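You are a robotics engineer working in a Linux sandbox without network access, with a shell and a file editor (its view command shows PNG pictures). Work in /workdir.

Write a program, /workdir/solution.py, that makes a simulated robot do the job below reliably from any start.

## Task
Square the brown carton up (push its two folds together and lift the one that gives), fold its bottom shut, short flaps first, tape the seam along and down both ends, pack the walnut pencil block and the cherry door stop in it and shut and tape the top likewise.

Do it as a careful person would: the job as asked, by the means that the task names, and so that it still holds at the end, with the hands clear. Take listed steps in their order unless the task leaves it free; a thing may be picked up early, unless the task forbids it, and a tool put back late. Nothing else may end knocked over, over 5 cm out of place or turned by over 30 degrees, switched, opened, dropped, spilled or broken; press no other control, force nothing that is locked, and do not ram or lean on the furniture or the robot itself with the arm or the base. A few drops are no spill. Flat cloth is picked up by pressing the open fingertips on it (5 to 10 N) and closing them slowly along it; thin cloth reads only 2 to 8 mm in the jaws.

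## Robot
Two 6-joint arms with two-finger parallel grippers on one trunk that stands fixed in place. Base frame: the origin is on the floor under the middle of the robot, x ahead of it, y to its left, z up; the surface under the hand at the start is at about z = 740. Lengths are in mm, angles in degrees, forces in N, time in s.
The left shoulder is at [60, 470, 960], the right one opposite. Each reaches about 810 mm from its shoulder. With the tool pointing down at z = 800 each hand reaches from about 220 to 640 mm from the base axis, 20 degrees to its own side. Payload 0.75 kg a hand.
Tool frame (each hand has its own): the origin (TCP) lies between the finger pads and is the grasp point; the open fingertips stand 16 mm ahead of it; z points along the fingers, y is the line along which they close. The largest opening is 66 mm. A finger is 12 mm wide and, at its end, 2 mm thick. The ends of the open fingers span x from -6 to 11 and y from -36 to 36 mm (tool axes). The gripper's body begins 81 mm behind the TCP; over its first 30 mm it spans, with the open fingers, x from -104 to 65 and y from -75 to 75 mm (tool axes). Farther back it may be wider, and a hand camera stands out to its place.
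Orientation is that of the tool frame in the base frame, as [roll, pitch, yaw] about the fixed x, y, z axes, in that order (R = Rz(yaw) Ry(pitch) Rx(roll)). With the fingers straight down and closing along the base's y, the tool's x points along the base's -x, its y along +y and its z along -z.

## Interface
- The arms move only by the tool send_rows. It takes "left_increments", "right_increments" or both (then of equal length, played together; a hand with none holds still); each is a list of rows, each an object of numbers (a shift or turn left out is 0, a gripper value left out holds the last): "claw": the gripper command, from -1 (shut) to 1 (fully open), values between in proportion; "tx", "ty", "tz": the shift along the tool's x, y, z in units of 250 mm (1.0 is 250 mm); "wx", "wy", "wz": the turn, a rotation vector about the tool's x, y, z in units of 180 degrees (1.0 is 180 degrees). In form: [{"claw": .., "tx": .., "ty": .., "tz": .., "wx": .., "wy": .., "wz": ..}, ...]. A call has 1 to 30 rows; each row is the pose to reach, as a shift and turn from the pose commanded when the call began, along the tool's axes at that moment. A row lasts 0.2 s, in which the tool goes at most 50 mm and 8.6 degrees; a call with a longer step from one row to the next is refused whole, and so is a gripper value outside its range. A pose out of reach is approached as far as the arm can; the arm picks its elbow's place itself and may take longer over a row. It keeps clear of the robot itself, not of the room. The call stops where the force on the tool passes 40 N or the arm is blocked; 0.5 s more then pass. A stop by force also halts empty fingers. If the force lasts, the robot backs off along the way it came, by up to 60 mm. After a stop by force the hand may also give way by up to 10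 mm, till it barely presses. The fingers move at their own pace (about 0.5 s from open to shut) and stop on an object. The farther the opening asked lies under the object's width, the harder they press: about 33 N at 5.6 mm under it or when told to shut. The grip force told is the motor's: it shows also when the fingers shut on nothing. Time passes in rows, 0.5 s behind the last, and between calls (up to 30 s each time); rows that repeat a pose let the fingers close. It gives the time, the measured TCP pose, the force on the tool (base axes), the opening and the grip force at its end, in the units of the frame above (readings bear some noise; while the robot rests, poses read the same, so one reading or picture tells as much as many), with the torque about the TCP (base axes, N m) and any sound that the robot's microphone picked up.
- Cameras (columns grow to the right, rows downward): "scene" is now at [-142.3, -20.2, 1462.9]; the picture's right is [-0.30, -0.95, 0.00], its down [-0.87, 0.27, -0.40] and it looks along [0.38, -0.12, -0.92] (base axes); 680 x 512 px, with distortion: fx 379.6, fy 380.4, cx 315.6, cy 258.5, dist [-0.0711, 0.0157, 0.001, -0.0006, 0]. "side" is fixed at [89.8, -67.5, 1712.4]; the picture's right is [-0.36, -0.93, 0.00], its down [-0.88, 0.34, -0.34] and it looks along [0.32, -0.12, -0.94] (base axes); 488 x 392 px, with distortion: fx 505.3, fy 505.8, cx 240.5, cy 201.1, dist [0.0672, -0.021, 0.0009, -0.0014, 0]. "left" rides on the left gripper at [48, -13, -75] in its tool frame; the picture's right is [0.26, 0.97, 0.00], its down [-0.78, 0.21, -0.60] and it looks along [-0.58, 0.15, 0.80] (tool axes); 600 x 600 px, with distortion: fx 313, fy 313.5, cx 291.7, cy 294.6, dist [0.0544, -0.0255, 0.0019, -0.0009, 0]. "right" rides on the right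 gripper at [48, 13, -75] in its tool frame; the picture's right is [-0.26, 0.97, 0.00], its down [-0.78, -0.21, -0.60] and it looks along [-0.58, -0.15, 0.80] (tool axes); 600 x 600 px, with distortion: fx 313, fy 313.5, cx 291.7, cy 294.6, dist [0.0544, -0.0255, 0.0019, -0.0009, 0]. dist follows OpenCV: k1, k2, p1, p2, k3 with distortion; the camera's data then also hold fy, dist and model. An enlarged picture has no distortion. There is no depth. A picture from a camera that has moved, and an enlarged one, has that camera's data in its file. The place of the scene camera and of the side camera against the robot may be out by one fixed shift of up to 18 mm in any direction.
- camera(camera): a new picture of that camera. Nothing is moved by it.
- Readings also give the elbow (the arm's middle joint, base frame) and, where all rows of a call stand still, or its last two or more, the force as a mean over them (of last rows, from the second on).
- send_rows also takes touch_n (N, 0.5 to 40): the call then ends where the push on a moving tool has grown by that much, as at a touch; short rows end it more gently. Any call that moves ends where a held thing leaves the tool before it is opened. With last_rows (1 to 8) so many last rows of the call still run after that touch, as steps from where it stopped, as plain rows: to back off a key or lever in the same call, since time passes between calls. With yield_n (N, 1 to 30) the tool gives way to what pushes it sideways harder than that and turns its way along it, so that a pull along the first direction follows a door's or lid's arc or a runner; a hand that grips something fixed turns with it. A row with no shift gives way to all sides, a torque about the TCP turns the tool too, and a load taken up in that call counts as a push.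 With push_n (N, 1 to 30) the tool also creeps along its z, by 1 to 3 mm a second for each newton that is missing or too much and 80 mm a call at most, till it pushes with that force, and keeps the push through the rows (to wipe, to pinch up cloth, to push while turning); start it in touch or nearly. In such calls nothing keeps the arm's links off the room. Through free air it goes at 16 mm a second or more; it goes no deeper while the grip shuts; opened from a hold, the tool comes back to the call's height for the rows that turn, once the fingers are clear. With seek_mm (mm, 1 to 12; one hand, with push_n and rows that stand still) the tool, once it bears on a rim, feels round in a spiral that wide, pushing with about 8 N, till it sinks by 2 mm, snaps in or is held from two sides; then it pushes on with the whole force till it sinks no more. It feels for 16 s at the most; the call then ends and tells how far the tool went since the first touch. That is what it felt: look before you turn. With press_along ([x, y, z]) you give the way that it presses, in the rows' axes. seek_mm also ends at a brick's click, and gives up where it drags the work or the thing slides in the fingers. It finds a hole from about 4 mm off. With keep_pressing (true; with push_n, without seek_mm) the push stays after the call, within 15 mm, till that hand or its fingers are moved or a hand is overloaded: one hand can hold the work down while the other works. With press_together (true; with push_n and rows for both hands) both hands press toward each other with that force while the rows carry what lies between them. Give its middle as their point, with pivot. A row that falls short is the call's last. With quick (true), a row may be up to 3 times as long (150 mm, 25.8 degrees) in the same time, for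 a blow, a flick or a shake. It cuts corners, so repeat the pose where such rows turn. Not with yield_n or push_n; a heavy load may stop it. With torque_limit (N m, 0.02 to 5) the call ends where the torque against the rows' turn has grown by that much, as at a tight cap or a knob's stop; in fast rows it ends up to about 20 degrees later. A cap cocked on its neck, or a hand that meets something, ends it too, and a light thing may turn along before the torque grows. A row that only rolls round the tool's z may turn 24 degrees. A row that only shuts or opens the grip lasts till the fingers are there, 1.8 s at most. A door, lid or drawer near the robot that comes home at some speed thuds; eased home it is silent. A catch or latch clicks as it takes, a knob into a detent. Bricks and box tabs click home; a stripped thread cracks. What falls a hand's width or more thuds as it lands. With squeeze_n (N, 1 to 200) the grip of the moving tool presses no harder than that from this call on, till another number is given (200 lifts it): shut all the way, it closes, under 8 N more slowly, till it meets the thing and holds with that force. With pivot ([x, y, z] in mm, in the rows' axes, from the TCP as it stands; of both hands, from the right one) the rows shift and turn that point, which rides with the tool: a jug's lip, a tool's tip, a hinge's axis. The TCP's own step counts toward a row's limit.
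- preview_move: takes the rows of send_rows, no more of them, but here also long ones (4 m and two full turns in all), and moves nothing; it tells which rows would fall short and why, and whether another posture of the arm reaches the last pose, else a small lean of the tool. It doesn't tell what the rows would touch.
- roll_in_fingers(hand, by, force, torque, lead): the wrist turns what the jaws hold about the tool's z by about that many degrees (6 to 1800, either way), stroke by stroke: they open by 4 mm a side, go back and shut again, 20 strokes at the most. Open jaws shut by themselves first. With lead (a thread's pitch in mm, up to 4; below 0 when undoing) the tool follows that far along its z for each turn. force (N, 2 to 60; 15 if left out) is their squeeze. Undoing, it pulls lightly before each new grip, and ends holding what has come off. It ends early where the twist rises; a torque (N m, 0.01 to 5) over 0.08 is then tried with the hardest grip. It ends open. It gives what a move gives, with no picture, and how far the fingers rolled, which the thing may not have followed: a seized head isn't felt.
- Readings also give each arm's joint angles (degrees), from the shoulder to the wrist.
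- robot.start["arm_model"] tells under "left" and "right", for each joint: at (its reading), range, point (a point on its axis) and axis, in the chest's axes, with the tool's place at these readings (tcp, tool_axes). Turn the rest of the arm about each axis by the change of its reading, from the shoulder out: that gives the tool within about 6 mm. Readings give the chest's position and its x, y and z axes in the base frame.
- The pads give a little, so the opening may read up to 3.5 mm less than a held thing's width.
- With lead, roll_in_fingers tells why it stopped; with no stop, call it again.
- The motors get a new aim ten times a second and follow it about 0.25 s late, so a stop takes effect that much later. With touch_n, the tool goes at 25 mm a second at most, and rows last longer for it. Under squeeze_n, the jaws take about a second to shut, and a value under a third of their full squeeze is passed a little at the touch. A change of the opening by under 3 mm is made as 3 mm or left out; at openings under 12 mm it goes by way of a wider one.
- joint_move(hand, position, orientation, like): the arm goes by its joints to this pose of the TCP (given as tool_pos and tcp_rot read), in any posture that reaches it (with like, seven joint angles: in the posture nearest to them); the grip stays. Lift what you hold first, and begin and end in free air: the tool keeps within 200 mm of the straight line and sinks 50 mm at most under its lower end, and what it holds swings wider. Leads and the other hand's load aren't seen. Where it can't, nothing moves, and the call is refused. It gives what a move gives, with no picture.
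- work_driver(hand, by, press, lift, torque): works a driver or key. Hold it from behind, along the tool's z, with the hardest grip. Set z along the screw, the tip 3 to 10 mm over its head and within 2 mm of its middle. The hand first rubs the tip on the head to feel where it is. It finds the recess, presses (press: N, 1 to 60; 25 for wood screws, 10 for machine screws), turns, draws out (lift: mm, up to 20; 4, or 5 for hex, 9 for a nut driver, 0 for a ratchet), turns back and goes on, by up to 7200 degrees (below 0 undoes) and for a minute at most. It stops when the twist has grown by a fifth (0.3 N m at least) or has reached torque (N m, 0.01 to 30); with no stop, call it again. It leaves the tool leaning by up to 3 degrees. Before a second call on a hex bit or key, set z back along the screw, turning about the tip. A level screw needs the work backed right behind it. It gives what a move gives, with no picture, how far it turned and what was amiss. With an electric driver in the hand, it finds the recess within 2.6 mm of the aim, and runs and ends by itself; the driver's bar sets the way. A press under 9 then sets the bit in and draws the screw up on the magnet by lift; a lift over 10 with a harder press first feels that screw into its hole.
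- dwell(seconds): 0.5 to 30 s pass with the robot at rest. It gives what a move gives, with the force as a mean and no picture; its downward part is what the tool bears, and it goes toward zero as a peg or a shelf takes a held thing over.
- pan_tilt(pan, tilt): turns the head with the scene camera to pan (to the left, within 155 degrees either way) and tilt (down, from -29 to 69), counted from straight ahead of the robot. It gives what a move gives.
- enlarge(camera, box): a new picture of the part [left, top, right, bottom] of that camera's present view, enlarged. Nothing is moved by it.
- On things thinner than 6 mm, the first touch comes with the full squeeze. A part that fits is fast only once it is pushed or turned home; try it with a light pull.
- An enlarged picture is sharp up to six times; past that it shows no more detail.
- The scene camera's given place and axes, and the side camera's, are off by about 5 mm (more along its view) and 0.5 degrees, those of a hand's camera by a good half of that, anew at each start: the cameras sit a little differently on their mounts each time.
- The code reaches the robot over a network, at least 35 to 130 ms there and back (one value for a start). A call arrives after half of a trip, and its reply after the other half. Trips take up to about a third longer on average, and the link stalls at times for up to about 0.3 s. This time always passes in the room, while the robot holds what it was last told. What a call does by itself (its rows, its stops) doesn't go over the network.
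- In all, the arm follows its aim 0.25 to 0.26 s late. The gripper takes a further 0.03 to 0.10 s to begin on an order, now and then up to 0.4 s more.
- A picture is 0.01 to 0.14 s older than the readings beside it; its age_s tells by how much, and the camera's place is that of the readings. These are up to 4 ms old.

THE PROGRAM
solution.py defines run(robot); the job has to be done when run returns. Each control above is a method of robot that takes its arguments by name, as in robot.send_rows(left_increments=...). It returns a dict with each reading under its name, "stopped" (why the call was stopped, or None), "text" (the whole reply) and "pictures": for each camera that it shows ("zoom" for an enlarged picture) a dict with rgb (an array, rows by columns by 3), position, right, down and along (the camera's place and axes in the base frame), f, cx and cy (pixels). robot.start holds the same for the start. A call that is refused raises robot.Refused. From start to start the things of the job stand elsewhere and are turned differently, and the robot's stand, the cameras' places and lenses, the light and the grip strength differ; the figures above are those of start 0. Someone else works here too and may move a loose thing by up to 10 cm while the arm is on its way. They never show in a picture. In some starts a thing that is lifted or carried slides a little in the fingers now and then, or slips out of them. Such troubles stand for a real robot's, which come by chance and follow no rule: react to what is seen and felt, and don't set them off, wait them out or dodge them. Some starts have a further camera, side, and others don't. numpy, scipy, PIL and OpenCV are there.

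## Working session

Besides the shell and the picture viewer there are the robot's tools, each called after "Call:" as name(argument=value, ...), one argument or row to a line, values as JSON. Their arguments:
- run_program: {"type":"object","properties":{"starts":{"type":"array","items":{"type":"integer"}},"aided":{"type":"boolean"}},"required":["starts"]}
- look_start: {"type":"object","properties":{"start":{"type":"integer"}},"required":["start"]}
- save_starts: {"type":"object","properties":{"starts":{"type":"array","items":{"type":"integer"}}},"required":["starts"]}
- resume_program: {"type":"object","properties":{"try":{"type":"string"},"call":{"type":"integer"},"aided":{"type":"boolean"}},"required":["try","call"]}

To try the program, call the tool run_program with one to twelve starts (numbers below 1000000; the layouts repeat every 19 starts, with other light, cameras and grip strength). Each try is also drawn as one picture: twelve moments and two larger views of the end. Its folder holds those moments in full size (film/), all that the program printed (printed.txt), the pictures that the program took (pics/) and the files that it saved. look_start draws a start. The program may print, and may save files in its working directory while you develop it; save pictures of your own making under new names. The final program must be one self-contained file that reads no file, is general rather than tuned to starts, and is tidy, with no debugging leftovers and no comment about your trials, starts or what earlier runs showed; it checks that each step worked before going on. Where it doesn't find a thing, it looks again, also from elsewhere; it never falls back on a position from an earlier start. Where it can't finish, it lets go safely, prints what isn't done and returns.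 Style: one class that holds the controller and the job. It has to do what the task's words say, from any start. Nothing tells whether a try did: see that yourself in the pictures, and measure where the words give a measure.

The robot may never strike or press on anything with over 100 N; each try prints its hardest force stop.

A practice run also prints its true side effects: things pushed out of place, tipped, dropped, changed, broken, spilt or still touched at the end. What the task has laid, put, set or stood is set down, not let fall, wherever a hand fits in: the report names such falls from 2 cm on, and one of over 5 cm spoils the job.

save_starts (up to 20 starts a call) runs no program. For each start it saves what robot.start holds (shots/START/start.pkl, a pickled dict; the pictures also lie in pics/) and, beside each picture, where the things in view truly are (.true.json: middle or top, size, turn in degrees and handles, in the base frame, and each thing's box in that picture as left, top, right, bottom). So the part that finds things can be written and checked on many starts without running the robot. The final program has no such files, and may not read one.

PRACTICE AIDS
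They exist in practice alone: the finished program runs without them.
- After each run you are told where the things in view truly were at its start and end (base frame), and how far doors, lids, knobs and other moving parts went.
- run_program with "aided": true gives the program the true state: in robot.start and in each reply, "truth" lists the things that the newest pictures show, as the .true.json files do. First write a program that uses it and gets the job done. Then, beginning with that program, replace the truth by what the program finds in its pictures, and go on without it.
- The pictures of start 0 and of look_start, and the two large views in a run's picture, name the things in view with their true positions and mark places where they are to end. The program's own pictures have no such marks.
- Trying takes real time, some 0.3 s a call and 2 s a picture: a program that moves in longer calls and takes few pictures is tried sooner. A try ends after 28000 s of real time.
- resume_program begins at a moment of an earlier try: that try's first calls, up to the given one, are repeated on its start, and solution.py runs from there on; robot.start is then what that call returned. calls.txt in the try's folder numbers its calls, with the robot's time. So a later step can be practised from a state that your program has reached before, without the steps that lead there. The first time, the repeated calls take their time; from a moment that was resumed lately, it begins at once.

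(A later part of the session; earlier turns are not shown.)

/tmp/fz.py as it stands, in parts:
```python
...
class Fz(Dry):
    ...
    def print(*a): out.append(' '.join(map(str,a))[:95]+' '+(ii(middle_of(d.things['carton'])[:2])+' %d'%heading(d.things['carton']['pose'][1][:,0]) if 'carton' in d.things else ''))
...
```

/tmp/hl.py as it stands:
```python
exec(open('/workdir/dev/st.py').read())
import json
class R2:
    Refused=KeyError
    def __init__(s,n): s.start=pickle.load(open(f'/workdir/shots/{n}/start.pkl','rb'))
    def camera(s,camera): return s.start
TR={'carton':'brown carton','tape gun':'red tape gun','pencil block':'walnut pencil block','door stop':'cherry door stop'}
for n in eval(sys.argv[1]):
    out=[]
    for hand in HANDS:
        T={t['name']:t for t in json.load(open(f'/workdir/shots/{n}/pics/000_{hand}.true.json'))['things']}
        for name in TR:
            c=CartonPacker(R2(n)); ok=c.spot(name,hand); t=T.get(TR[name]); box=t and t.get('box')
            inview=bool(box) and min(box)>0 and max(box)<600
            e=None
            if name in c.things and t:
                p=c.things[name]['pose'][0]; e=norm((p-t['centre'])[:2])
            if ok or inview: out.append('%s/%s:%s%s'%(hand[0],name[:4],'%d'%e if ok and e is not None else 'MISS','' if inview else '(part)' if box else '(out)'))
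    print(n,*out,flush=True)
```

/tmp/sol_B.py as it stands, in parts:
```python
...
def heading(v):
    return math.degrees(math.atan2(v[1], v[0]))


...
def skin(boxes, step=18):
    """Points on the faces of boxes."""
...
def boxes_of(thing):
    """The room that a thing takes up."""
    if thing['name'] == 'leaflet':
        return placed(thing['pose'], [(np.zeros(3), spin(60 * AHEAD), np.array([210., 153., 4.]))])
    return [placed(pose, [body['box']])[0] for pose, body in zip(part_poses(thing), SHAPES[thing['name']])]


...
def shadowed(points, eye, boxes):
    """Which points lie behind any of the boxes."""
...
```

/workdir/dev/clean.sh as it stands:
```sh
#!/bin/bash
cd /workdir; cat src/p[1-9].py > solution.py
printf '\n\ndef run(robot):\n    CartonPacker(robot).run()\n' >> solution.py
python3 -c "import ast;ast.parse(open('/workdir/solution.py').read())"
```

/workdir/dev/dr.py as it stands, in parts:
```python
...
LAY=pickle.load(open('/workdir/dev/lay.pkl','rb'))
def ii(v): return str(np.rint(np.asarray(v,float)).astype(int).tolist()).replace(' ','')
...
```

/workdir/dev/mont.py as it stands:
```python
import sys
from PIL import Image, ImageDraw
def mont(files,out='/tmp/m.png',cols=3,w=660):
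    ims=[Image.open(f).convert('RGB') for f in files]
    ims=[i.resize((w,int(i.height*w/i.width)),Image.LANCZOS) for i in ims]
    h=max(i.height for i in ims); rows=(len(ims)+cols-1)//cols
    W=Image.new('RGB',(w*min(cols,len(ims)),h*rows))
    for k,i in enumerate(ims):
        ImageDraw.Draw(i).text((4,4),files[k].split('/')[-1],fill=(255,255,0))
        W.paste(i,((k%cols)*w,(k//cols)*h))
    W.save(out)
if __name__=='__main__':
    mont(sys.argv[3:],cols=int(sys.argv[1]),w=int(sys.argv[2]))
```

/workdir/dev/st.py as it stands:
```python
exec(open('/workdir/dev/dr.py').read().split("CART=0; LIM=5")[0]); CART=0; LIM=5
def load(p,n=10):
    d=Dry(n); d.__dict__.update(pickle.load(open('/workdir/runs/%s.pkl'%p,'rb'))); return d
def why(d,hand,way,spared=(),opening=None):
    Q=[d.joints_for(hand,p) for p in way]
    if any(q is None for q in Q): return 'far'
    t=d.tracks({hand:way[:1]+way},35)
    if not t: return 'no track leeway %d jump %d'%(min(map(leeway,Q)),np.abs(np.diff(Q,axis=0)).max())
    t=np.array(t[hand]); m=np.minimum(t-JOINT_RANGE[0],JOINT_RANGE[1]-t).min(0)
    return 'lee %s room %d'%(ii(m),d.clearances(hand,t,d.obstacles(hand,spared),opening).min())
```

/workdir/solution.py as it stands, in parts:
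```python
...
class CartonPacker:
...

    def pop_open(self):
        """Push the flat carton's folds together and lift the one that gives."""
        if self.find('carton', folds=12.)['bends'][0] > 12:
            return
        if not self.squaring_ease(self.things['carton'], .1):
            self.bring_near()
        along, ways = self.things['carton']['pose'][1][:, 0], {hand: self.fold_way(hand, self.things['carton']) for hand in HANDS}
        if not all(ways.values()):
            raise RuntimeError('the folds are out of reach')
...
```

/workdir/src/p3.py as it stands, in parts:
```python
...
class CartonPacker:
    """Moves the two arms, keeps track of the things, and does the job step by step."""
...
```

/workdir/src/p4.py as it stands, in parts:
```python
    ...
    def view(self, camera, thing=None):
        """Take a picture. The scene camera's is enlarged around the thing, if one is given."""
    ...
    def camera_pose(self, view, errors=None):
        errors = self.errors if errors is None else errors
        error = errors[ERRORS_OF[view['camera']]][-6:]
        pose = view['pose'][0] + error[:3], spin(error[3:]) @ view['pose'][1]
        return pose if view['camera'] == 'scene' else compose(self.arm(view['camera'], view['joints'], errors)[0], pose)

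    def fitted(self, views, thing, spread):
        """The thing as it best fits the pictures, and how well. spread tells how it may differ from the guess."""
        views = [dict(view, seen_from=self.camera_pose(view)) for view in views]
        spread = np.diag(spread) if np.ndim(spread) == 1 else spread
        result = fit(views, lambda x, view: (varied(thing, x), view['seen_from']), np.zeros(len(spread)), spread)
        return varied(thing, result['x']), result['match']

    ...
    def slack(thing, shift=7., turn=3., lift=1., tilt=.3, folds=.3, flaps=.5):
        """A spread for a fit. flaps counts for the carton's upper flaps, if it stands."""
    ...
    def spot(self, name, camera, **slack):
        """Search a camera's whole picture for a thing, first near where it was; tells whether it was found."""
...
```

```bash
cd /workdir; cat > /tmp/hl3.py <<'EOF'
exec(open('/tmp/hl.py').read().split("for n in eval")[0])
for n,name in ((206,'carton'),(207,'carton'),(216,'tape gun')):
    T={t['name']:t for t in json.load(open(f'/workdir/shots/{n}/pics/000_scene.true.json'))['things']}
    c=CartonPacker(R2(n)); ok=c.spot(name,'right'); th=c.things[name]; v=c.view('right',th)
    g=dict(th,colour=any_colour)
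    print(n,name,ok,ii(th['pose'][0]),'%d'%heading(th['pose'][1][:,0]),T[TR[name]]['centre'],T[TR[name]]['yaw'],'match %.2f'%c.fitted([v],g,c.slack(g))[1],'shadow %.2f'%shadowed(skin(boxes_of(th)),c.camera_pose(v)[0],v['screens']).mean())
EOF
python3 /tmp/hl3.py; python3 dev/mont.py 3 400 shots/206/pics/000_right.png shots/207/pics/000_right.png shots/216/pics/000_right.png
```

```text
Traceback (most recent call last):
  File "/tmp/hl3.py", line 6, in <module>
    print(n,name,ok,ii(th['pose'][0]),'%d'%heading(th['pose'][1][:,0]),T[TR[name]]['centre'],T[TR[name]]['yaw'],'match %.2f'%c.fitted([v],g,c.slack(g))[1],'shadow %.2f'%shadowed(skin(boxes_of(th)),c.camera_pose(v)[0],v['screens']).mean())
                                                                       ~^^^^^^^^^^
KeyError: 'brown carton'
```

View /tmp/m.png

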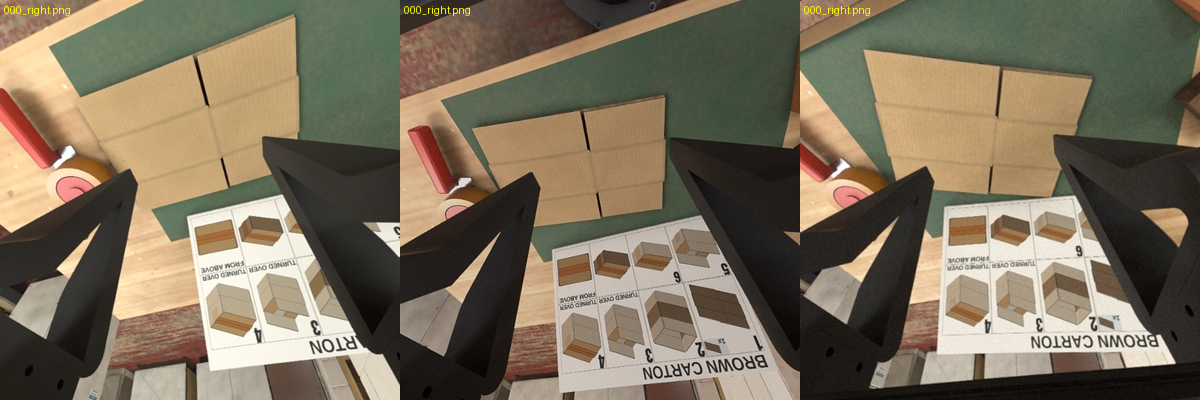

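```bash
cd /workdir; cat > /tmp/hl3.py <<'EOF'
exec(open('/tmp/hl.py').read().split("for n in eval")[0])
for n,name in ((206,'carton'),(207,'carton'),(216,'tape gun')):
    c=CartonPacker(R2(n)); ok=c.spot(name,'right'); th=c.things[name]
    print(n,name,ok,ii(th['pose'][0]),'%d'%heading(th['pose'][1][:,0]),'layout has',LAY[n%19][name])
EOF
python3 /tmp/hl3.py; dev/clean.sh; python3 -m pyflakes solution.py 2>&1 | head; (python3 dev/dr.py '[2,13]' > /tmp/d1.txt 2>&1 &); python3 /tmp/fz.py '[(2,5),(13,5)]'; sleep 5; head -3 /tmp/d1.txt; grep -n "print(" solution.py
```

```text
206 carton True [513,-342,741] -86 layout has (np.float64(503.9549396625407), np.float64(-338.48515724736967), -91.90374170282809)
207 carton True [494,-162,745] -94 layout has (473.0, -161.0, -96.0)
216 tape gun True [429,-478,767] 13 layout has (np.float64(419.7316088482886), np.float64(-484.6462318636976), 7.683063356959382)
python3.13: No module named pyflakes
2 5 45s D 1 []
13 5 46s DD 2 ['Trying to stand the carton on its top: a move is out of reach [395,-150] -90']
2 39s rows 6867 [370,-100] [395,-150] [395,-150] [395,-150] ld rd lp rp
13 45s rows 6765 [370,-145] [395,-150] [395,-150] [395,-150] ld rd lp rp
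lean_over:31 l body 2 [(7, 2), (7, 13)]
2130:                print('While backing off:', trouble)
2163:                    print('Trying to %s: %s' % (words, trouble))
2166:                print('Not done: ' + '; '.join(stage[0] for stage in stages[k:]))
2168:        print('The carton is packed and taped.')
```

```bash
cd /workdir; dev/clean.sh; cp solution.py /tmp/sol_C.py; python3 - <<'EOF'
import ast,builtins,re
s=open('/workdir/solution.py').read(); t=ast.parse(s)
defs=[n.name for n in ast.walk(t) if isinstance(n,ast.FunctionDef)]
print('unused',[d for d in set(defs) if len(re.findall(r'\b%s\b'%d,s))<2])
attrs={n.attr for n in ast.walk(t) if isinstance(n,ast.Attribute) and isinstance(n.value,ast.Name) and n.value.id=='self' and isinstance(n.ctx,ast.Load)}
stored={n.attr for n in ast.walk(t) if isinstance(n,ast.Attribute) and isinstance(n.ctx,ast.Store)}
print('undefined',attrs-stored-set(defs)); print(len(s.splitlines()),'open(' in s.replace('pop_open(',''))
EOF
ls runs | tail -3
```

```text
unused ['__init__']
undefined set()
2172 False
119_start249
119_start250
119_start251
```

Call:
run_program(
  starts=[252,253,254,255,256,257,258,260,261,266,268,270],
)

```text
start 252: the program ran to its end; ended at 2124 s after 946 calls; force stops 0; side effects: none; picture: runs/120_start252/film.png
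truly, at the start (base frame, mm): brown carton middle [347.0, -29.0, 742.0], turned -66.0 degrees; walnut pencil block middle [469.0, 221.0, 759.0], turned -94.0 degrees; brown carton inside top [306.0, -48.0, 818.0], turned -66.0 degrees; cherry door stop middle [339.0, 231.0, 757.0], turned 16.0 degrees; brown carton back bottom flap middle [327.0, -203.0, 751.0], turned to 0.0 degrees (shut 90.0, open 0.0); brown carton back wall middle [408.0, -166.0, 751.0], turned to 178.0 degrees (shut 90.0, open 0.0); brown carton front bottom flap middle [266.0, -66.0, 742.0], turned to 0.0 degrees (shut 90.0, open 0.0); brown carton left bottom flap middle [257.0, -37.0, 748.0], turned to 0.0 degrees (shut 90.0, open 0.0); brown carton left wall middle [335.0, -2.0, 748.0], turned to 2.0 degrees (shut 90.0, open 0.0); brown carton right bottom flap middle [343.0, -228.0, 744.0], turned to -0.0 degrees (shut 90.0, open 0.0); brown carton right wall middle [420.0, -194.0, 744.0], turned to 2.0 degrees (shut 90.0, open 0.0); brown carton back top flap middle [489.0, -130.0, 751.0], turned to 0.0 degrees (shut 90.0, open 0.0); brown carton front top flap middle [428.0, 7.0, 742.0], turned to 0.0 degrees (shut 90.0, open 0.0); brown carton left top flap middle [412.0, 33.0, 748.0], turned to 0.0 degrees (shut 90.0, open 0.0); brown carton right top flap middle [498.0, -159.0, 744.0], turned to -0.0 degrees (shut 90.0, open 0.0); carton leaflet middle [702.0, -95.0, 873.0], turned -93.0 degrees
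truly, at the end (base frame, mm): brown carton middle [458.0, -147.0, 792.0], turned -93.0 degrees; walnut pencil block middle [369.0, -127.0, 765.0], turned -6.0 degrees; brown carton inside top [382.0, -143.0, 748.0], turned -93.0 degrees; cherry door stop middle [378.0, -172.0, 764.0], turned -4.0 degrees; red tape gun middle [434.0, -502.0, 769.0], turned 9.0 degrees; blue buffing cloth middle [601.0, 405.0, 758.0], its own corners [[492.0, 376.0, 741.0], [600.0, 402.0, 741.0], [721.0, 472.0, 741.0], [624.0, 341.0, 741.0]], 26% lying open; brown carton right wall middle [376.0, -251.0, 792.0], turned to 88.6 degrees (shut 90.0, open 0.0); brown carton right top flap middle [377.0, -213.0, 839.0], turned to 90.0 degrees (shut 90.0, open 0.0); brown carton left wall middle [387.0, -38.0, 792.0], turned to 88.6 degrees (shut 90.0, open 0.0)
truly, parts that move: brown carton back bottom flap turns from 90 (shut) to 0 (open) degrees: 0 at the start, -14 to 90.3 on the way, 90 at the end; brown carton back wall turns from 90 (shut) to 0 (open) degrees: 178 at the start, 45 to 178 on the way, 91.4 at the end; brown carton front bottom flap turns from 90 (shut) to 0 (open) degrees: 0 at the start, -2.7 to 90.3 on the way, 90 at the end; brown carton left bottom flap turns from 90 (shut) to 0 (open) degrees: 0 at the start, -0.7 to 137.5 on the way, 89.7 at the end; brown carton left wall turns from 90 (shut) to 0 (open) degrees: 2 at the start, 2 to 135 on the way, 88.6 at the end; brown carton right bottom flap turns from 90 (shut) to 0 (open) degrees: -0 at the start, -0 to 137.2 on the way, 89.7 at the end; brown carton right wall turns from 90 (shut) to 0 (open) degrees: 2 at the start, 2 to 135 on the way, 88.6 at the end; brown carton back top flap turns from 90 (shut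) to 0 (open) degrees: 0 at the start, -14.1 to 90.3 on the way, 90.3 at the end
Trying to pack the pencil block and the door stop: the pencil block is no longer where it was
The carton is packed and taped.

start 253: the program ran to its end; ended at 2092 s after 964 calls; force stops 0; side effects: none; picture: runs/120_start253/film.png
truly, at the start (base frame, mm): brown carton middle [383.0, -276.0, 742.0], turned -82.0 degrees; walnut pencil block middle [554.0, -10.0, 759.0], turned -149.0 degrees; brown carton inside top [339.0, -282.0, 818.0], turned -82.0 degrees; cherry door stop middle [387.0, 123.0, 757.0], turned 87.0 degrees; brown carton back wall middle [403.0, -424.0, 751.0], turned to 178.0 degrees (shut 90.0, open 0.0); brown carton back bottom flap middle [315.0, -436.0, 751.0], turned to 0.0 degrees (shut 90.0, open 0.0); brown carton right wall middle [407.0, -455.0, 744.0], turned to 2.0 degrees (shut 90.0, open 0.0); brown carton front bottom flap middle [295.0, -288.0, 742.0], turned to 0.0 degrees (shut 90.0, open 0.0); brown carton left wall middle [380.0, -246.0, 748.0], turned to 2.0 degrees (shut 90.0, open 0.0); brown carton right bottom flap middle [323.0, -466.0, 744.0], turned to -0.0 degrees (shut 90.0, open 0.0); brown carton left bottom flap middle [295.0, -257.0, 748.0], turned to 0.0 degrees (shut 90.0, open 0.0); brown carton back top flap middle [491.0, -413.0, 751.0], turned to 0.0 degrees (shut 90.0, open 0.0); brown carton front top flap middle [472.0, -264.0, 742.0], turned to 0.0 degrees (shut 90.0, open 0.0); brown carton left top flap middle [464.0, -235.0, 748.0], turned to 0.0 degrees (shut 90.0, open 0.0); red tape gun middle [436.0, -621.0, 769.0], turned 5.0 degrees; carton leaflet middle [756.0, -261.0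, 873.0], turned -92.0 degrees
truly, at the end (base frame, mm): brown carton middle [442.0, -151.0, 792.0], turned -96.0 degrees; walnut pencil block middle [349.0, -167.0, 765.0], turned -7.0 degrees; brown carton inside top [365.0, -143.0, 748.0], turned -96.0 degrees; cherry door stop middle [364.0, -106.0, 766.0], turned -5.0 degrees; red tape gun middle [437.0, -613.0, 769.0], turned 8.0 degrees; brown carton right wall middle [354.0, -252.0, 792.0], turned to 88.3 degrees (shut 90.0, open 0.0); brown carton right top flap middle [357.0, -214.0, 839.0], turned to 90.0 degrees (shut 90.0, open 0.0); blue buffing cloth middle [651.0, 255.0, 758.0], its own corners [[542.0, 226.0, 741.0], [650.0, 252.0, 741.0], [771.0, 322.0, 741.0], [674.0, 191.0, 741.0]], 26% lying open; brown carton left wall middle [376.0, -39.0, 792.0], turned to 88.3 degrees (shut 90.0, open 0.0)
truly, parts that move: brown carton back wall turns from 90 (shut) to 0 (open) degrees: 178 at the start, 45 to 178 on the way, 91.7 at the end; brown carton back bottom flap turns from 90 (shut) to 0 (open) degrees: 0 at the start, -14 to 90.3 on the way, 90 at the end; brown carton right wall turns from 90 (shut) to 0 (open) degrees: 2 at the start, 2 to 135 on the way, 88.3 at the end; brown carton front bottom flap turns from 90 (shut) to 0 (open) degrees: 0 at the start, -1.5 to 90.3 on the way, 90 at the end; brown carton left wall turns from 90 (shut) to 0 (open) degrees: 2 at the start, 2 to 135 on the way, 88.3 at the end; brown carton right bottom flap turns from 90 (shut) to 0 (open) degrees: -0 at the start, -0 to 137.3 on the way, 89.7 at the end; brown carton left bottom flap turns from 90 (shut) to 0 (open) degrees: 0 at the start, 0 to 137.6 on the way, 89.7 at the end; brown carton back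 top flap turns from 90 (shut) to 0 (open) degrees: 0 at the start, -14.1 to 90.3 on the way, 90.3 at the end
The carton is packed and taped.

start 254: the program ran to its end; ended at 1035 s after 490 calls; force stops 0; side effects: none; picture: runs/120_start254/film.png
truly, at the start (base frame, mm): brown carton middle [461.0, -126.0, 742.0], turned -114.0 degrees; walnut pencil block middle [488.0, 200.0, 759.0], turned 41.0 degrees; brown carton inside top [420.0, -108.0, 818.0], turned -114.0 degrees; cherry door stop middle [315.0, 141.0, 757.0], turned -133.0 degrees; brown carton front bottom flap middle [380.0, -90.0, 742.0], turned to 0.0 degrees (shut 90.0, open 0.0); brown carton back bottom flap middle [320.0, -227.0, 751.0], turned to 0.0 degrees (shut 90.0, open 0.0); brown carton left bottom flap middle [395.0, -64.0, 748.0], turned to 0.0 degrees (shut 90.0, open 0.0); brown carton right bottom flap middle [311.0, -257.0, 744.0], turned to -0.0 degrees (shut 90.0, open 0.0); brown carton back wall middle [401.0, -263.0, 751.0], turned to 178.0 degrees (shut 90.0, open 0.0); brown carton left wall middle [473.0, -98.0, 748.0], turned to 2.0 degrees (shut 90.0, open 0.0); brown carton left top flap middle [551.0, -132.0, 748.0], turned to 0.0 degrees (shut 90.0, open 0.0); brown carton front top flap middle [543.0, -161.0, 742.0], turned to 0.0 degrees (shut 90.0, open 0.0); brown carton back top flap middle [483.0, -298.0, 751.0], turned to 0.0 degrees (shut 90.0, open 0.0); carton leaflet middle [704.0, -151.0, 873.0], turned -101.0 degrees
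truly, at the end (base frame, mm): brown carton middle [316.0, -124.0, 866.0], turned -90.0 degrees; walnut pencil block middle [488.0, 200.0, 759.0], turned 41.0 degrees; brown carton inside top [393.0, -124.0, 911.0], turned -90.0 degrees; cherry door stop middle [315.0, 141.0, 757.0], turned -133.0 degrees; red tape gun middle [422.0, -326.0, 827.0], turned -89.0 degrees; blue buffing cloth middle [601.0, 405.0, 758.0], its own corners [[492.0, 376.0, 741.0], [600.0, 402.0, 741.0], [721.0, 472.0, 741.0], [624.0, 341.0, 741.0]], 26% lying open; brown carton right wall middle [393.0, -233.0, 866.0], turned to 88.2 degrees (shut 90.0, open 0.0); brown carton left wall middle [393.0, -19.0, 866.0], turned to 88.2 degrees (shut 90.0, open 0.0); brown carton right bottom flap middle [394.0, -195.0, 913.0], turned to 90.0 degrees (shut 90.0, open 0.0); brown carton left bottom flap middle [392.0, -57.0, 913.0], turned to 90.0 degrees (shut 90.0, open 0.0); brown carton left top flap middle [393.0, -19.0, 782.0], turned to 0.0 degrees (shut 90.0, open 0.0)
truly, parts that move: brown carton front bottom flap turns from 90 (shut) to 0 (open) degrees: 0 at the start, -2.6 to 90.3 on the way, 90.3 at the end; brown carton back bottom flap turns from 90 (shut) to 0 (open) degrees: 0 at the start, -14.4 to 90.3 on the way, 90.3 at the end; brown carton left bottom flap turns from 90 (shut) to 0 (open) degrees: 0 at the start, 0 to 137.4 on the way, 90 at the end; brown carton right bottom flap turns from 90 (shut) to 0 (open) degrees: -0 at the start, -0 to 137 on the way, 90 at the end; brown carton back wall turns from 90 (shut) to 0 (open) degrees: 178 at the start, 45.2 to 178 on the way, 91.8 at the end; brown carton left wall turns from 90 (shut) to 0 (open) degrees: 2 at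 the start, 2 to 134.8 on the way, 88.2 at the end; brown carton left top flap turns from 90 (shut) to 0 (open) degrees: 0 at the start, 0 to 0 on the way, 0 at the end; brown carton front top flap turns from 90 (shut) to 0 (open) degrees: 0 at the start, 0 to 3.1 on the way, 1.4 at the end
Trying to fold the short bottom flaps: a short flap is out of reach
Trying to fold the short bottom flaps: a short flap is out of reach
Trying to fold the short bottom flaps: a short flap is out of reach
Trying to put the gun back and check the tape: the tape gun has slipped out of the hand
Trying to put the gun back and check the tape: the right hand missed its hold
Trying to put the gun back and check the tape: the right hand missed its hold
Trying to put the gun back and check the tape: the right hand missed its hold
Trying to put the gun back and check the tape: the right hand missed its hold
Trying to put the gun back and check the tape: the right hand missed its hold
Trying to put the gun back and check the tape: the right hand missed its hold
Trying to put the gun back and check the tape: the right hand missed its hold
Not done: put the gun back and check the tape; tape the other half of the bottom; put the gun back and check the tape; turn the carton over; pack the pencil block and the door stop; fold the short top flaps; shut the top and tape half of it; put the gun back and check the tape; tape the other half of the top; put the gun back and check the tape; leave the top sealed

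start 255: the program ran to its end; ended at 2044 s after 927 calls; force stops 0; side effects: none; picture: runs/120_start255/film.png
truly, at the start (base frame, mm): brown carton middle [433.0, -178.0, 742.0], turned -96.0 degrees; walnut pencil block middle [540.0, 187.0, 759.0], turned -60.0 degrees; brown carton inside top [389.0, -173.0, 818.0], turned -96.0 degrees; cherry door stop middle [377.0, 154.0, 757.0], turned -57.0 degrees; brown carton left wall middle [436.0, -148.0, 748.0], turned to 2.0 degrees (shut 90.0, open 0.0); brown carton back wall middle [418.0, -327.0, 751.0], turned to 178.0 degrees (shut 90.0, open 0.0); brown carton left bottom flap middle [352.0, -139.0, 748.0], turned to 0.0 degrees (shut 90.0, open 0.0); brown carton front bottom flap middle [345.0, -169.0, 742.0], turned to 0.0 degrees (shut 90.0, open 0.0); brown carton left top flap middle [521.0, -156.0, 748.0], turned to 0.0 degrees (shut 90.0, open 0.0); brown carton front top flap middle [521.0, -187.0, 742.0], turned to 0.0 degrees (shut 90.0, open 0.0); brown carton back bottom flap middle [330.0, -318.0, 751.0], turned to 0.0 degrees (shut 90.0, open 0.0); brown carton back top flap middle [506.0, -336.0, 751.0], turned to 0.0 degrees (shut 90.0, open 0.0); red tape gun middle [465.0, -511.0, 769.0], turned -3.0 degrees; carton leaflet middle [757.0, -287.0, 873.0], turned -84.0 degrees
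truly, at the end (base frame, mm): brown carton middle [455.0, -150.0, 792.0], turned -92.0 degrees; walnut pencil block middle [367.0, -134.0, 765.0], turned -8.0 degrees; brown carton inside top [379.0, -147.0, 748.0], turned -92.0 degrees; cherry door stop middle [366.0, -175.0, 764.0], turned -4.0 degrees; red tape gun middle [461.0, -501.0, 769.0], turned 2.0 degrees; brown carton right wall middle [375.0, -255.0, 792.0], turned to 88.8 degrees (shut 90.0, open 0.0); blue buffing cloth middle [651.0, 355.0, 758.0], its own corners [[542.0, 326.0, 741.0], [650.0, 352.0, 741.0], [771.0, 422.0, 741.0], [674.0, 291.0, 741.0]], 26% lying open; brown carton right top flap middle [375.0, -217.0, 839.0], turned to 90.0 degrees (shut 90.0, open 0.0); brown carton left wall middle [383.0, -42.0, 792.0], turned to 88.8 degrees (shut 90.0, open 0.0)
truly, parts that move: brown carton left wall turns from 90 (shut) to 0 (open) degrees: 2 at the start, 2 to 135 on the way, 88.8 at the end; brown carton back wall turns from 90 (shut) to 0 (open) degrees: 178 at the start, 45 to 178 on the way, 91.2 at the end; brown carton left bottom flap turns from 90 (shut) to 0 (open) degrees: 0 at the start, 0 to 136.8 on the way, 89.7 at the end; brown carton front bottom flap turns from 90 (shut) to 0 (open) degrees: 0 at the start, -2.3 to 90.3 on the way, 90 at the end; brown carton left top flap turns from 90 (shut) to 0 (open) degrees: 0 at the start, 0 to 130.4 on the way, 90 at the end; brown carton front top flap turns from 90 (shut) to 0 (open) degrees: 0 at the start, -0.2 to 90.3 on the way, 90.3 at the end; brown carton back bottom flap turns from 90 (shut) to 0 (open) degrees: 0 at the start, -14.1 to 90.3 on the way, 90 at the end; brown carton back top flap turns from 90 (shut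) to 0 (open) degrees: 0 at the start, -13.5 to 90.3 on the way, 90.3 at the end
The carton is packed and taped.

start 256: the program ran to its end; ended at 2064 s after 945 calls; force stops 0; side effects: none; picture: runs/120_start256/film.png
truly, at the start (base frame, mm): brown carton middle [478.0, -9.0, 742.0], turned -113.0 degrees; walnut pencil block middle [533.0, 277.0, 759.0], turned 61.0 degrees; brown carton inside top [437.0, 9.0, 818.0], turned -113.0 degrees; cherry door stop middle [430.0, 298.0, 757.0], turned -73.0 degrees; brown carton back bottom flap middle [337.0, -112.0, 751.0], turned to 0.0 degrees (shut 90.0, open 0.0); brown carton right bottom flap middle [329.0, -141.0, 744.0], turned to -0.0 degrees (shut 90.0, open 0.0); brown carton back wall middle [419.0, -147.0, 751.0], turned to 178.0 degrees (shut 90.0, open 0.0); brown carton front bottom flap middle [397.0, 26.0, 742.0], turned to 0.0 degrees (shut 90.0, open 0.0); brown carton left bottom flap middle [412.0, 52.0, 748.0], turned to 0.0 degrees (shut 90.0, open 0.0); brown carton left wall middle [490.0, 19.0, 748.0], turned to 2.0 degrees (shut 90.0, open 0.0); brown carton back top flap middle [501.0, -182.0, 751.0], turned to 0.0 degrees (shut 90.0, open 0.0); brown carton front top flap middle [560.0, -44.0, 742.0], turned to 0.0 degrees (shut 90.0, open 0.0); brown carton left top flap middle [568.0, -15.0, 748.0], turned to 0.0 degrees (shut 90.0, open 0.0); blue buffing cloth middle [701.0, 455.0, 758.0], its own corners [[592.0, 426.0, 741.0], [700.0, 452.0, 741.0], [821.0, 522.0, 741.0], [724.0, 391.0, 741.0]], 26% lying open
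truly, at the end (base frame, mm): brown carton middle [471.0, -148.0, 792.0], turned -91.0 degrees; walnut pencil block middle [383.0, -131.0, 765.0], turned -5.0 degrees; brown carton inside top [394.0, -146.0, 748.0], turned -91.0 degrees; cherry door stop middle [391.0, -175.0, 764.0], turned -2.0 degrees; red tape gun middle [541.0, -426.0, 769.0], turned 23.0 degrees; brown carton right wall middle [391.0, -255.0, 792.0], turned to 88.4 degrees (shut 90.0, open 0.0); brown carton right top flap middle [391.0, -217.0, 839.0], turned to 90.0 degrees (shut 90.0, open 0.0); brown carton left wall middle [397.0, -41.0, 792.0], turned to 88.4 degrees (shut 90.0, open 0.0)
truly, parts that move: brown carton back bottom flap turns from 90 (shut) to 0 (open) degrees: 0 at the start, -14.5 to 90.4 on the way, 90 at the end; brown carton right bottom flap turns from 90 (shut) to 0 (open) degrees: -0 at the start, -0 to 137.2 on the way, 89.7 at the end; brown carton back wall turns from 90 (shut) to 0 (open) degrees: 178 at the start, 45 to 178 on the way, 91.6 at the end; brown carton front bottom flap turns from 90 (shut) to 0 (open) degrees: 0 at the start, -2.1 to 90.3 on the way, 90 at the end; brown carton left bottom flap turns from 90 (shut) to 0 (open) degrees: 0 at the start, 0 to 137 on the way, 89.7 at the end; brown carton left wall turns from 90 (shut) to 0 (open) degrees: 2 at the start, 2 to 135 on the way, 88.4 at the end; brown carton back top flap turns from 90 (shut) to 0 (open) degrees: 0 at the start, -14.3 to 90.3 on the way, 90.3 at the end; brown carton front top flap turns from 90 (shut) to 0 (open) degrees: 0 at the start, -3.3 to 90.3 on the way, 90.3 at the end
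The carton is packed and taped.

start 257: the program ran to its end; ended at 2052 s after 899 calls; force stops 0; side effects: none; picture: runs/120_start257/film.png
truly, at the start (base frame, mm): brown carton middle [396.0, -148.0, 742.0], turned -96.0 degrees; walnut pencil block middle [483.0, 112.0, 759.0], turned 60.0 degrees; brown carton inside top [351.0, -143.0, 818.0], turned -96.0 degrees; cherry door stop middle [347.0, 109.0, 757.0], turned 14.0 degrees; brown carton back top flap middle [469.0, -306.0, 751.0], turned to 0.0 degrees (shut 90.0, open 0.0); brown carton back wall middle [381.0, -297.0, 751.0], turned to 178.0 degrees (shut 90.0, open 0.0); red tape gun middle [428.0, -499.0, 769.0], turned -1.0 degrees; brown carton back bottom flap middle [293.0, -288.0, 751.0], turned to 0.0 degrees (shut 90.0, open 0.0); brown carton front top flap middle [484.0, -156.0, 742.0], turned to 0.0 degrees (shut 90.0, open 0.0); brown carton left top flap middle [483.0, -126.0, 748.0], turned to 0.0 degrees (shut 90.0, open 0.0); brown carton left wall middle [399.0, -118.0, 748.0], turned to 2.0 degrees (shut 90.0, open 0.0); carton leaflet middle [714.0, -190.0, 873.0], turned -99.0 degrees; brown carton front bottom flap middle [307.0, -139.0, 742.0], turned to 0.0 degrees (shut 90.0, open 0.0); brown carton left bottom flap middle [314.0, -109.0, 748.0], turned to 0.0 degrees (shut 90.0, open 0.0); blue buffing cloth middle [601.0, 355.0, 758.0], its own corners [[492.0, 326.0, 741.0], [600.0, 352.0, 741.0], [721.0, 422.0, 741.0], [624.0, 291.0, 741.0]], 26% lying open
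truly, at the end (base frame, mm): brown carton middle [441.0, -149.0, 792.0], turned -94.0 degrees; walnut pencil block middle [348.0, -169.0, 765.0], turned 176.0 degrees; brown carton inside top [364.0, -144.0, 748.0], turned -94.0 degrees; cherry door stop middle [364.0, -126.0, 763.0], turned -4.0 degrees; red tape gun middle [427.0, -488.0, 769.0], turned 6.0 degrees; blue buffing cloth middle [601.0, 355.0, 758.0], its own corners [[492.0, 326.0, 741.0], [600.0, 352.0, 741.0], [721.0, 422.0, 741.0], [624.0, 291.0, 741.0]], 26% lying open; brown carton right wall middle [357.0, -253.0, 792.0], turned to 88.3 degrees (shut 90.0, open 0.0); brown carton right top flap middle [358.0, -215.0, 839.0], turned to 90.0 degrees (shut 90.0, open 0.0); brown carton left wall middle [371.0, -40.0, 792.0], turned to 88.3 degrees (shut 90.0, open 0.0)
truly, parts that move: brown carton back top flap turns from 90 (shut) to 0 (open) degrees: 0 at the start, -12.7 to 90.3 on the way, 90.3 at the end; brown carton back wall turns from 90 (shut) to 0 (open) degrees: 178 at the start, 45 to 178 on the way, 91.7 at the end; brown carton back bottom flap turns from 90 (shut) to 0 (open) degrees: 0 at the start, -13.6 to 90.4 on the way, 90 at the end; brown carton front top flap turns from 90 (shut) to 0 (open) degrees: 0 at the start, -0.5 to 90.3 on the way, 90.3 at the end; brown carton left top flap turns from 90 (shut) to 0 (open) degrees: 0 at the start, 0 to 135.7 on the way, 90 at the end; brown carton left wall turns from 90 (shut) to 0 (open) degrees: 2 at the start, 2 to 135 on the way, 88.3 at the end; brown carton front bottom flap turns from 90 (shut) to 0 (open) degrees: 0 at the start, -1.9 to 90.3 on the way, 90 at the end; brown carton left bottom flap turns from 90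 (shut) to 0 (open) degrees: 0 at the start, 0 to 136.9 on the way, 89.7 at the end
The carton is packed and taped.

start 258: the program ran to its end; ended at 2156 s after 932 calls; force stops 1, the hardest at 40 N; side effects: none; picture: runs/120_start258/film.png
truly, at the start (base frame, mm): brown carton middle [343.0, -165.0, 742.0], turned -82.0 degrees; walnut pencil block middle [503.0, 279.0, 759.0], turned 158.0 degrees; brown carton inside top [299.0, -172.0, 818.0], turned -82.0 degrees; cherry door stop middle [378.0, 283.0, 757.0], turned -92.0 degrees; brown carton left top flap middle [422.0, -123.0, 748.0], turned to 0.0 degrees (shut 90.0, open 0.0); brown carton left wall middle [338.0, -136.0, 748.0], turned to 2.0 degrees (shut 90.0, open 0.0); brown carton front top flap middle [431.0, -152.0, 742.0], turned to 0.0 degrees (shut 90.0, open 0.0); brown carton left bottom flap middle [254.0, -148.0, 748.0], turned to 0.0 degrees (shut 90.0, open 0.0); brown carton front bottom flap middle [255.0, -178.0, 742.0], turned to 0.0 degrees (shut 90.0, open 0.0); brown carton back top flap middle [452.0, -301.0, 751.0], turned to 0.0 degrees (shut 90.0, open 0.0); brown carton back wall middle [364.0, -314.0, 751.0], turned to 178.0 degrees (shut 90.0, open 0.0); brown carton back bottom flap middle [277.0, -327.0, 751.0], turned to 0.0 degrees (shut 90.0, open 0.0); red tape gun middle [463.0, -461.0, 769.0], turned 0.0 degrees; carton leaflet middle [750.0, -79.0, 873.0], turned -82.0 degrees
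truly, at the end (base frame, mm): brown carton middle [444.0, -151.0, 792.0], turned -95.0 degrees; walnut pencil block middle [359.0, -126.0, 765.0], turned -8.0 degrees; brown carton inside top [368.0, -144.0, 748.0], turned -95.0 degrees; cherry door stop middle [357.0, -170.0, 763.0], turned -5.0 degrees; red tape gun middle [462.0, -451.0, 769.0], turned 16.0 degrees; brown carton right wall middle [357.0, -251.0, 792.0], turned to 89.0 degrees (shut 90.0, open 0.0); brown carton right top flap middle [360.0, -213.0, 839.0], turned to 90.0 degrees (shut 90.0, open 0.0); blue buffing cloth middle [651.0, 455.0, 758.0], its own corners [[542.0, 426.0, 741.0], [650.0, 452.0, 741.0], [771.0, 522.0, 741.0], [674.0, 391.0, 741.0]], 26% lying open; brown carton left wall middle [377.0, -39.0, 792.0], turned to 89.0 degrees (shut 90.0, open 0.0)
truly, parts that move: brown carton left top flap turns from 90 (shut) to 0 (open) degrees: 0 at the start, -0.2 to 133.9 on the way, 90 at the end; brown carton left wall turns from 90 (shut) to 0 (open) degrees: 2 at the start, 2 to 134.9 on the way, 89 at the end; brown carton front top flap turns from 90 (shut) to 0 (open) degrees: 0 at the start, -0.1 to 90.3 on the way, 90.3 at the end; brown carton left bottom flap turns from 90 (shut) to 0 (open) degrees: 0 at the start, 0 to 136 on the way, 89.7 at the end; brown carton front bottom flap turns from 90 (shut) to 0 (open) degrees: 0 at the start, -1.5 to 90.3 on the way, 90 at the end; brown carton back top flap turns from 90 (shut) to 0 (open) degrees: 0 at the start, -13.3 to 90.3 on the way, 90.3 at the end; brown carton back wall turns from 90 (shut) to 0 (open) degrees: 178 at the start, 45.1 to 178 on the way, 91 at the end; brown carton back bottom flap turns from 90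 (shut) to 0 (open) degrees: 0 at the start, -13.6 to 90.3 on the way, 90 at the end
Trying to square the carton up: a move was stopped: stopped in row 4 (left hand): the force on the tool passed its limit at 40 N (the readings are from after the stop); the commanded pose is now the measured one
Trying to pack the pencil block and the door stop: the door stop is no longer where it was
The carton is packed and taped.

start 260: the program ran to its end; ended at 2122 s after 957 calls; force stops 0; side effects: none; picture: runs/120_start260/film.png
truly, at the start (base frame, mm): brown carton middle [426.0, -46.0, 742.0], turned -87.0 degrees; walnut pencil block middle [554.0, 272.0, 759.0], turned 1.0 degrees; brown carton inside top [381.0, -48.0, 818.0], turned -87.0 degrees; cherry door stop middle [388.0, 235.0, 757.0], turned -28.0 degrees; brown carton left bottom flap middle [339.0, -20.0, 748.0], turned to 0.0 degrees (shut 90.0, open 0.0); brown carton front bottom flap middle [337.0, -51.0, 742.0], turned to 0.0 degrees (shut 90.0, open 0.0); brown carton left wall middle [424.0, -16.0, 748.0], turned to 2.0 degrees (shut 90.0, open 0.0); brown carton back bottom flap middle [345.0, -200.0, 751.0], turned to 0.0 degrees (shut 90.0, open 0.0); brown carton right bottom flap middle [351.0, -230.0, 744.0], turned to -0.0 degrees (shut 90.0, open 0.0); brown carton back wall middle [434.0, -196.0, 751.0], turned to 178.0 degrees (shut 90.0, open 0.0); brown carton left top flap middle [509.0, -11.0, 748.0], turned to 0.0 degrees (shut 90.0, open 0.0); brown carton right wall middle [435.0, -226.0, 744.0], turned to 2.0 degrees (shut 90.0, open 0.0); brown carton front top flap middle [514.0, -41.0, 742.0], turned to 0.0 degrees (shut 90.0, open 0.0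); brown carton back top flap middle [522.0, -191.0, 751.0], turned to 0.0 degrees (shut 90.0, open 0.0); brown carton right top flap middle [520.0, -221.0, 744.0], turned to -0.0 degrees (shut 90.0, open 0.0)
truly, at the end (base frame, mm): brown carton middle [478.0, -146.0, 792.0], turned -91.0 degrees; walnut pencil block middle [396.0, -126.0, 765.0], turned 177.0 degrees; brown carton inside top [401.0, -145.0, 748.0], turned -91.0 degrees; cherry door stop middle [402.0, -170.0, 763.0], turned -1.0 degrees; red tape gun middle [458.0, -404.0, 769.0], turned -9.0 degrees; brown carton right wall middle [400.0, -252.0, 792.0], turned to 89.3 degrees (shut 90.0, open 0.0); brown carton right top flap middle [400.0, -214.0, 839.0], turned to 90.0 degrees (shut 90.0, open 0.0); brown carton left wall middle [402.0, -39.0, 792.0], turned to 89.3 degrees (shut 90.0, open 0.0); blue buffing cloth middle [651.0, 505.0, 758.0], its own corners [[542.0, 476.0, 741.0], [650.0, 502.0, 741.0], [771.0, 572.0, 741.0], [674.0, 441.0, 741.0]], 26% lying open
truly, parts that move: brown carton left bottom flap turns from 90 (shut) to 0 (open) degrees: 0 at the start, -1.6 to 137.4 on the way, 89.7 at the end; brown carton front bottom flap turns from 90 (shut) to 0 (open) degrees: 0 at the start, -2.3 to 90.3 on the way, 90 at the end; brown carton left wall turns from 90 (shut) to 0 (open) degrees: 2 at the start, 2 to 135 on the way, 89.3 at the end; brown carton back bottom flap turns from 90 (shut) to 0 (open) degrees: 0 at the start, -14.8 to 90.3 on the way, 90 at the end; brown carton right bottom flap turns from 90 (shut) to 0 (open) degrees: -0 at the start, -0 to 136.9 on the way, 89.7 at the end; brown carton back wall turns from 90 (shut) to 0 (open) degrees: 178 at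 the start, 45 to 178 on the way, 90.7 at the end; brown carton left top flap turns from 90 (shut) to 0 (open) degrees: 0 at the start, 0 to 132.8 on the way, 90 at the end; brown carton right wall turns from 90 (shut) to 0 (open) degrees: 2 at the start, 2 to 135 on the way, 89.3 at the end
The carton is packed and taped.

start 261: the program ran to its end; ended at 2369 s after 1016 calls; force stops 0; side effects: none; picture: runs/120_start261/film.png
truly, at the start (base frame, mm): brown carton middle [345.0, -130.0, 742.0], turned -90.0 degrees; walnut pencil block middle [415.0, 200.0, 759.0], turned -90.0 degrees; brown carton inside top [300.0, -130.0, 818.0], turned -90.0 degrees; cherry door stop middle [293.0, 263.0, 757.0], turned 162.0 degrees; brown carton left bottom flap middle [260.0, -100.0, 748.0], turned to 0.0 degrees (shut 90.0, open 0.0); brown carton left wall middle [345.0, -100.0, 748.0], turned to 2.0 degrees (shut 90.0, open 0.0); brown carton front bottom flap middle [256.0, -130.0, 742.0], turned to 0.0 degrees (shut 90.0, open 0.0); brown carton back wall middle [345.0, -280.0, 751.0], turned to 178.0 degrees (shut 90.0, open 0.0); brown carton back bottom flap middle [256.0, -280.0, 751.0], turned to 0.0 degrees (shut 90.0, open 0.0); brown carton left top flap middle [430.0, -100.0, 748.0], turned to 0.0 degrees (shut 90.0, open 0.0); brown carton front top flap middle [434.0, -130.0, 742.0], turned to 0.0 degrees (shut 90.0, open 0.0); brown carton back top flap middle [434.0, -280.0, 751.0], turned to 0.0 degrees (shut 90.0, open 0.0); brown carton right top flap middle [430.0, -310.0, 744.0], turned to -0.0 degrees (shut 90.0, open 0.0); blue buffing cloth middle [551.0, 405.0, 758.0], its own corners [[442.0, 376.0, 741.0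], [550.0, 402.0, 741.0], [671.0, 472.0, 741.0], [574.0, 341.0, 741.0]], 26% lying open; carton leaflet middle [645.0, -130.0, 873.0], turned -90.0 degrees; red tape gun middle [365.0, -480.0, 769.0], turned 0.0 degrees
truly, at the end (base frame, mm): brown carton middle [417.0, -142.0, 792.0], turned -92.0 degrees; walnut pencil block middle [336.0, -155.0, 765.0], turned 178.0 degrees; brown carton inside top [341.0, -139.0, 748.0], turned -92.0 degrees; cherry door stop middle [256.0, 85.0, 757.0], turned 14.0 degrees; red tape gun middle [356.0, -473.0, 769.0], turned 6.0 degrees; blue buffing cloth middle [551.0, 405.0, 758.0], its own corners [[442.0, 376.0, 741.0], [550.0, 402.0, 741.0], [671.0, 472.0, 741.0], [574.0, 341.0, 741.0]], 26% lying open; brown carton right wall middle [336.0, -247.0, 792.0], turned to 89.1 degrees (shut 90.0, open 0.0); brown carton right top flap middle [337.0, -209.0, 839.0], turned to 90.0 degrees (shut 90.0, open 0.0); brown carton left wall middle [345.0, -33.0, 792.0], turned to 89.1 degrees (shut 90.0, open 0.0); brown carton left top flap middle [344.0, -72.0, 839.0], turned to 90.0 degrees (shut 90.0, open 0.0)
truly, parts that move: brown carton left bottom flap turns from 90 (shut) to 0 (open) degrees: 0 at the start, 0 to 137.1 on the way, 89.7 at the end; brown carton left wall turns from 90 (shut) to 0 (open) degrees: 2 at the start, 2 to 135 on the way, 89.1 at the end; brown carton front bottom flap turns from 90 (shut) to 0 (open) degrees: 0 at the start, 0 to 90.4 on the way, 90 at the end; brown carton back wall turns from 90 (shut) to 0 (open) degrees: 178 at the start, 45 to 178 on the way, 90.9 at the end; brown carton back bottom flap turns from 90 (shut) to 0 (open) degrees: 0 at the start, -13.6 to 90.4 on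 the way, 90 at the end; brown carton left top flap turns from 90 (shut) to 0 (open) degrees: 0 at the start, 0 to 134 on the way, 90 at the end; brown carton front top flap turns from 90 (shut) to 0 (open) degrees: 0 at the start, 0 to 90.3 on the way, 90.3 at the end; brown carton back top flap turns from 90 (shut) to 0 (open) degrees: 0 at the start, -13.4 to 90.3 on the way, 90.3 at the end
Trying to pack the pencil block and the door stop: the door stop has slipped out of the hand
Trying to tape the other half of the top: the tape gun has slipped out of the hand
The carton is packed and taped.

start 266: the program ran to its end; ended at 2046 s after 894 calls; force stops 0; side effects: none; picture: runs/120_start266/film.png
truly, at the start (base frame, mm): brown carton middle [345.0, -280.0, 742.0], turned -90.0 degrees; walnut pencil block middle [436.0, 89.0, 759.0], turned 95.0 degrees; brown carton inside top [300.0, -280.0, 818.0], turned -90.0 degrees; cherry door stop middle [293.0, 77.0, 757.0], turned -125.0 degrees; brown carton left wall middle [345.0, -250.0, 748.0], turned to 2.0 degrees (shut 90.0, open 0.0); brown carton back bottom flap middle [256.0, -430.0, 751.0], turned to 0.0 degrees (shut 90.0, open 0.0); brown carton back wall middle [345.0, -430.0, 751.0], turned to 178.0 degrees (shut 90.0, open 0.0); brown carton left top flap middle [430.0, -250.0, 748.0], turned to 0.0 degrees (shut 90.0, open 0.0); brown carton left bottom flap middle [260.0, -250.0, 748.0], turned to 0.0 degrees (shut 90.0, open 0.0); brown carton front bottom flap middle [256.0, -280.0, 742.0], turned to 0.0 degrees (shut 90.0, open 0.0); brown carton back top flap middle [434.0, -430.0, 751.0], turned to 0.0 degrees (shut 90.0, open 0.0); brown carton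 front top flap middle [434.0, -280.0, 742.0], turned to 0.0 degrees (shut 90.0, open 0.0); blue buffing cloth middle [551.0, 255.0, 758.0], its own corners [[442.0, 226.0, 741.0], [550.0, 252.0, 741.0], [671.0, 322.0, 741.0], [574.0, 191.0, 741.0]], 26% lying open; red tape gun middle [365.0, -630.0, 769.0], turned 0.0 degrees; carton leaflet middle [645.0, -280.0, 873.0], turned -90.0 degrees
truly, at the end (base frame, mm): brown carton middle [442.0, -144.0, 792.0], turned -92.0 degrees; brown carton inside top [365.0, -142.0, 748.0], turned -92.0 degrees; cherry door stop middle [355.0, -170.0, 764.0], turned -3.0 degrees; red tape gun middle [366.0, -623.0, 769.0], turned 6.0 degrees; blue buffing cloth middle [551.0, 255.0, 758.0], its own corners [[442.0, 226.0, 741.0], [550.0, 252.0, 741.0], [671.0, 322.0, 741.0], [574.0, 191.0, 741.0]], 26% lying open; brown carton right wall middle [362.0, -250.0, 792.0], turned to 89.1 degrees (shut 90.0, open 0.0); brown carton right top flap middle [363.0, -212.0, 839.0], turned to 90.0 degrees (shut 90.0, open 0.0); brown carton left wall middle [368.0, -37.0, 792.0], turned to 89.1 degrees (shut 90.0, open 0.0)
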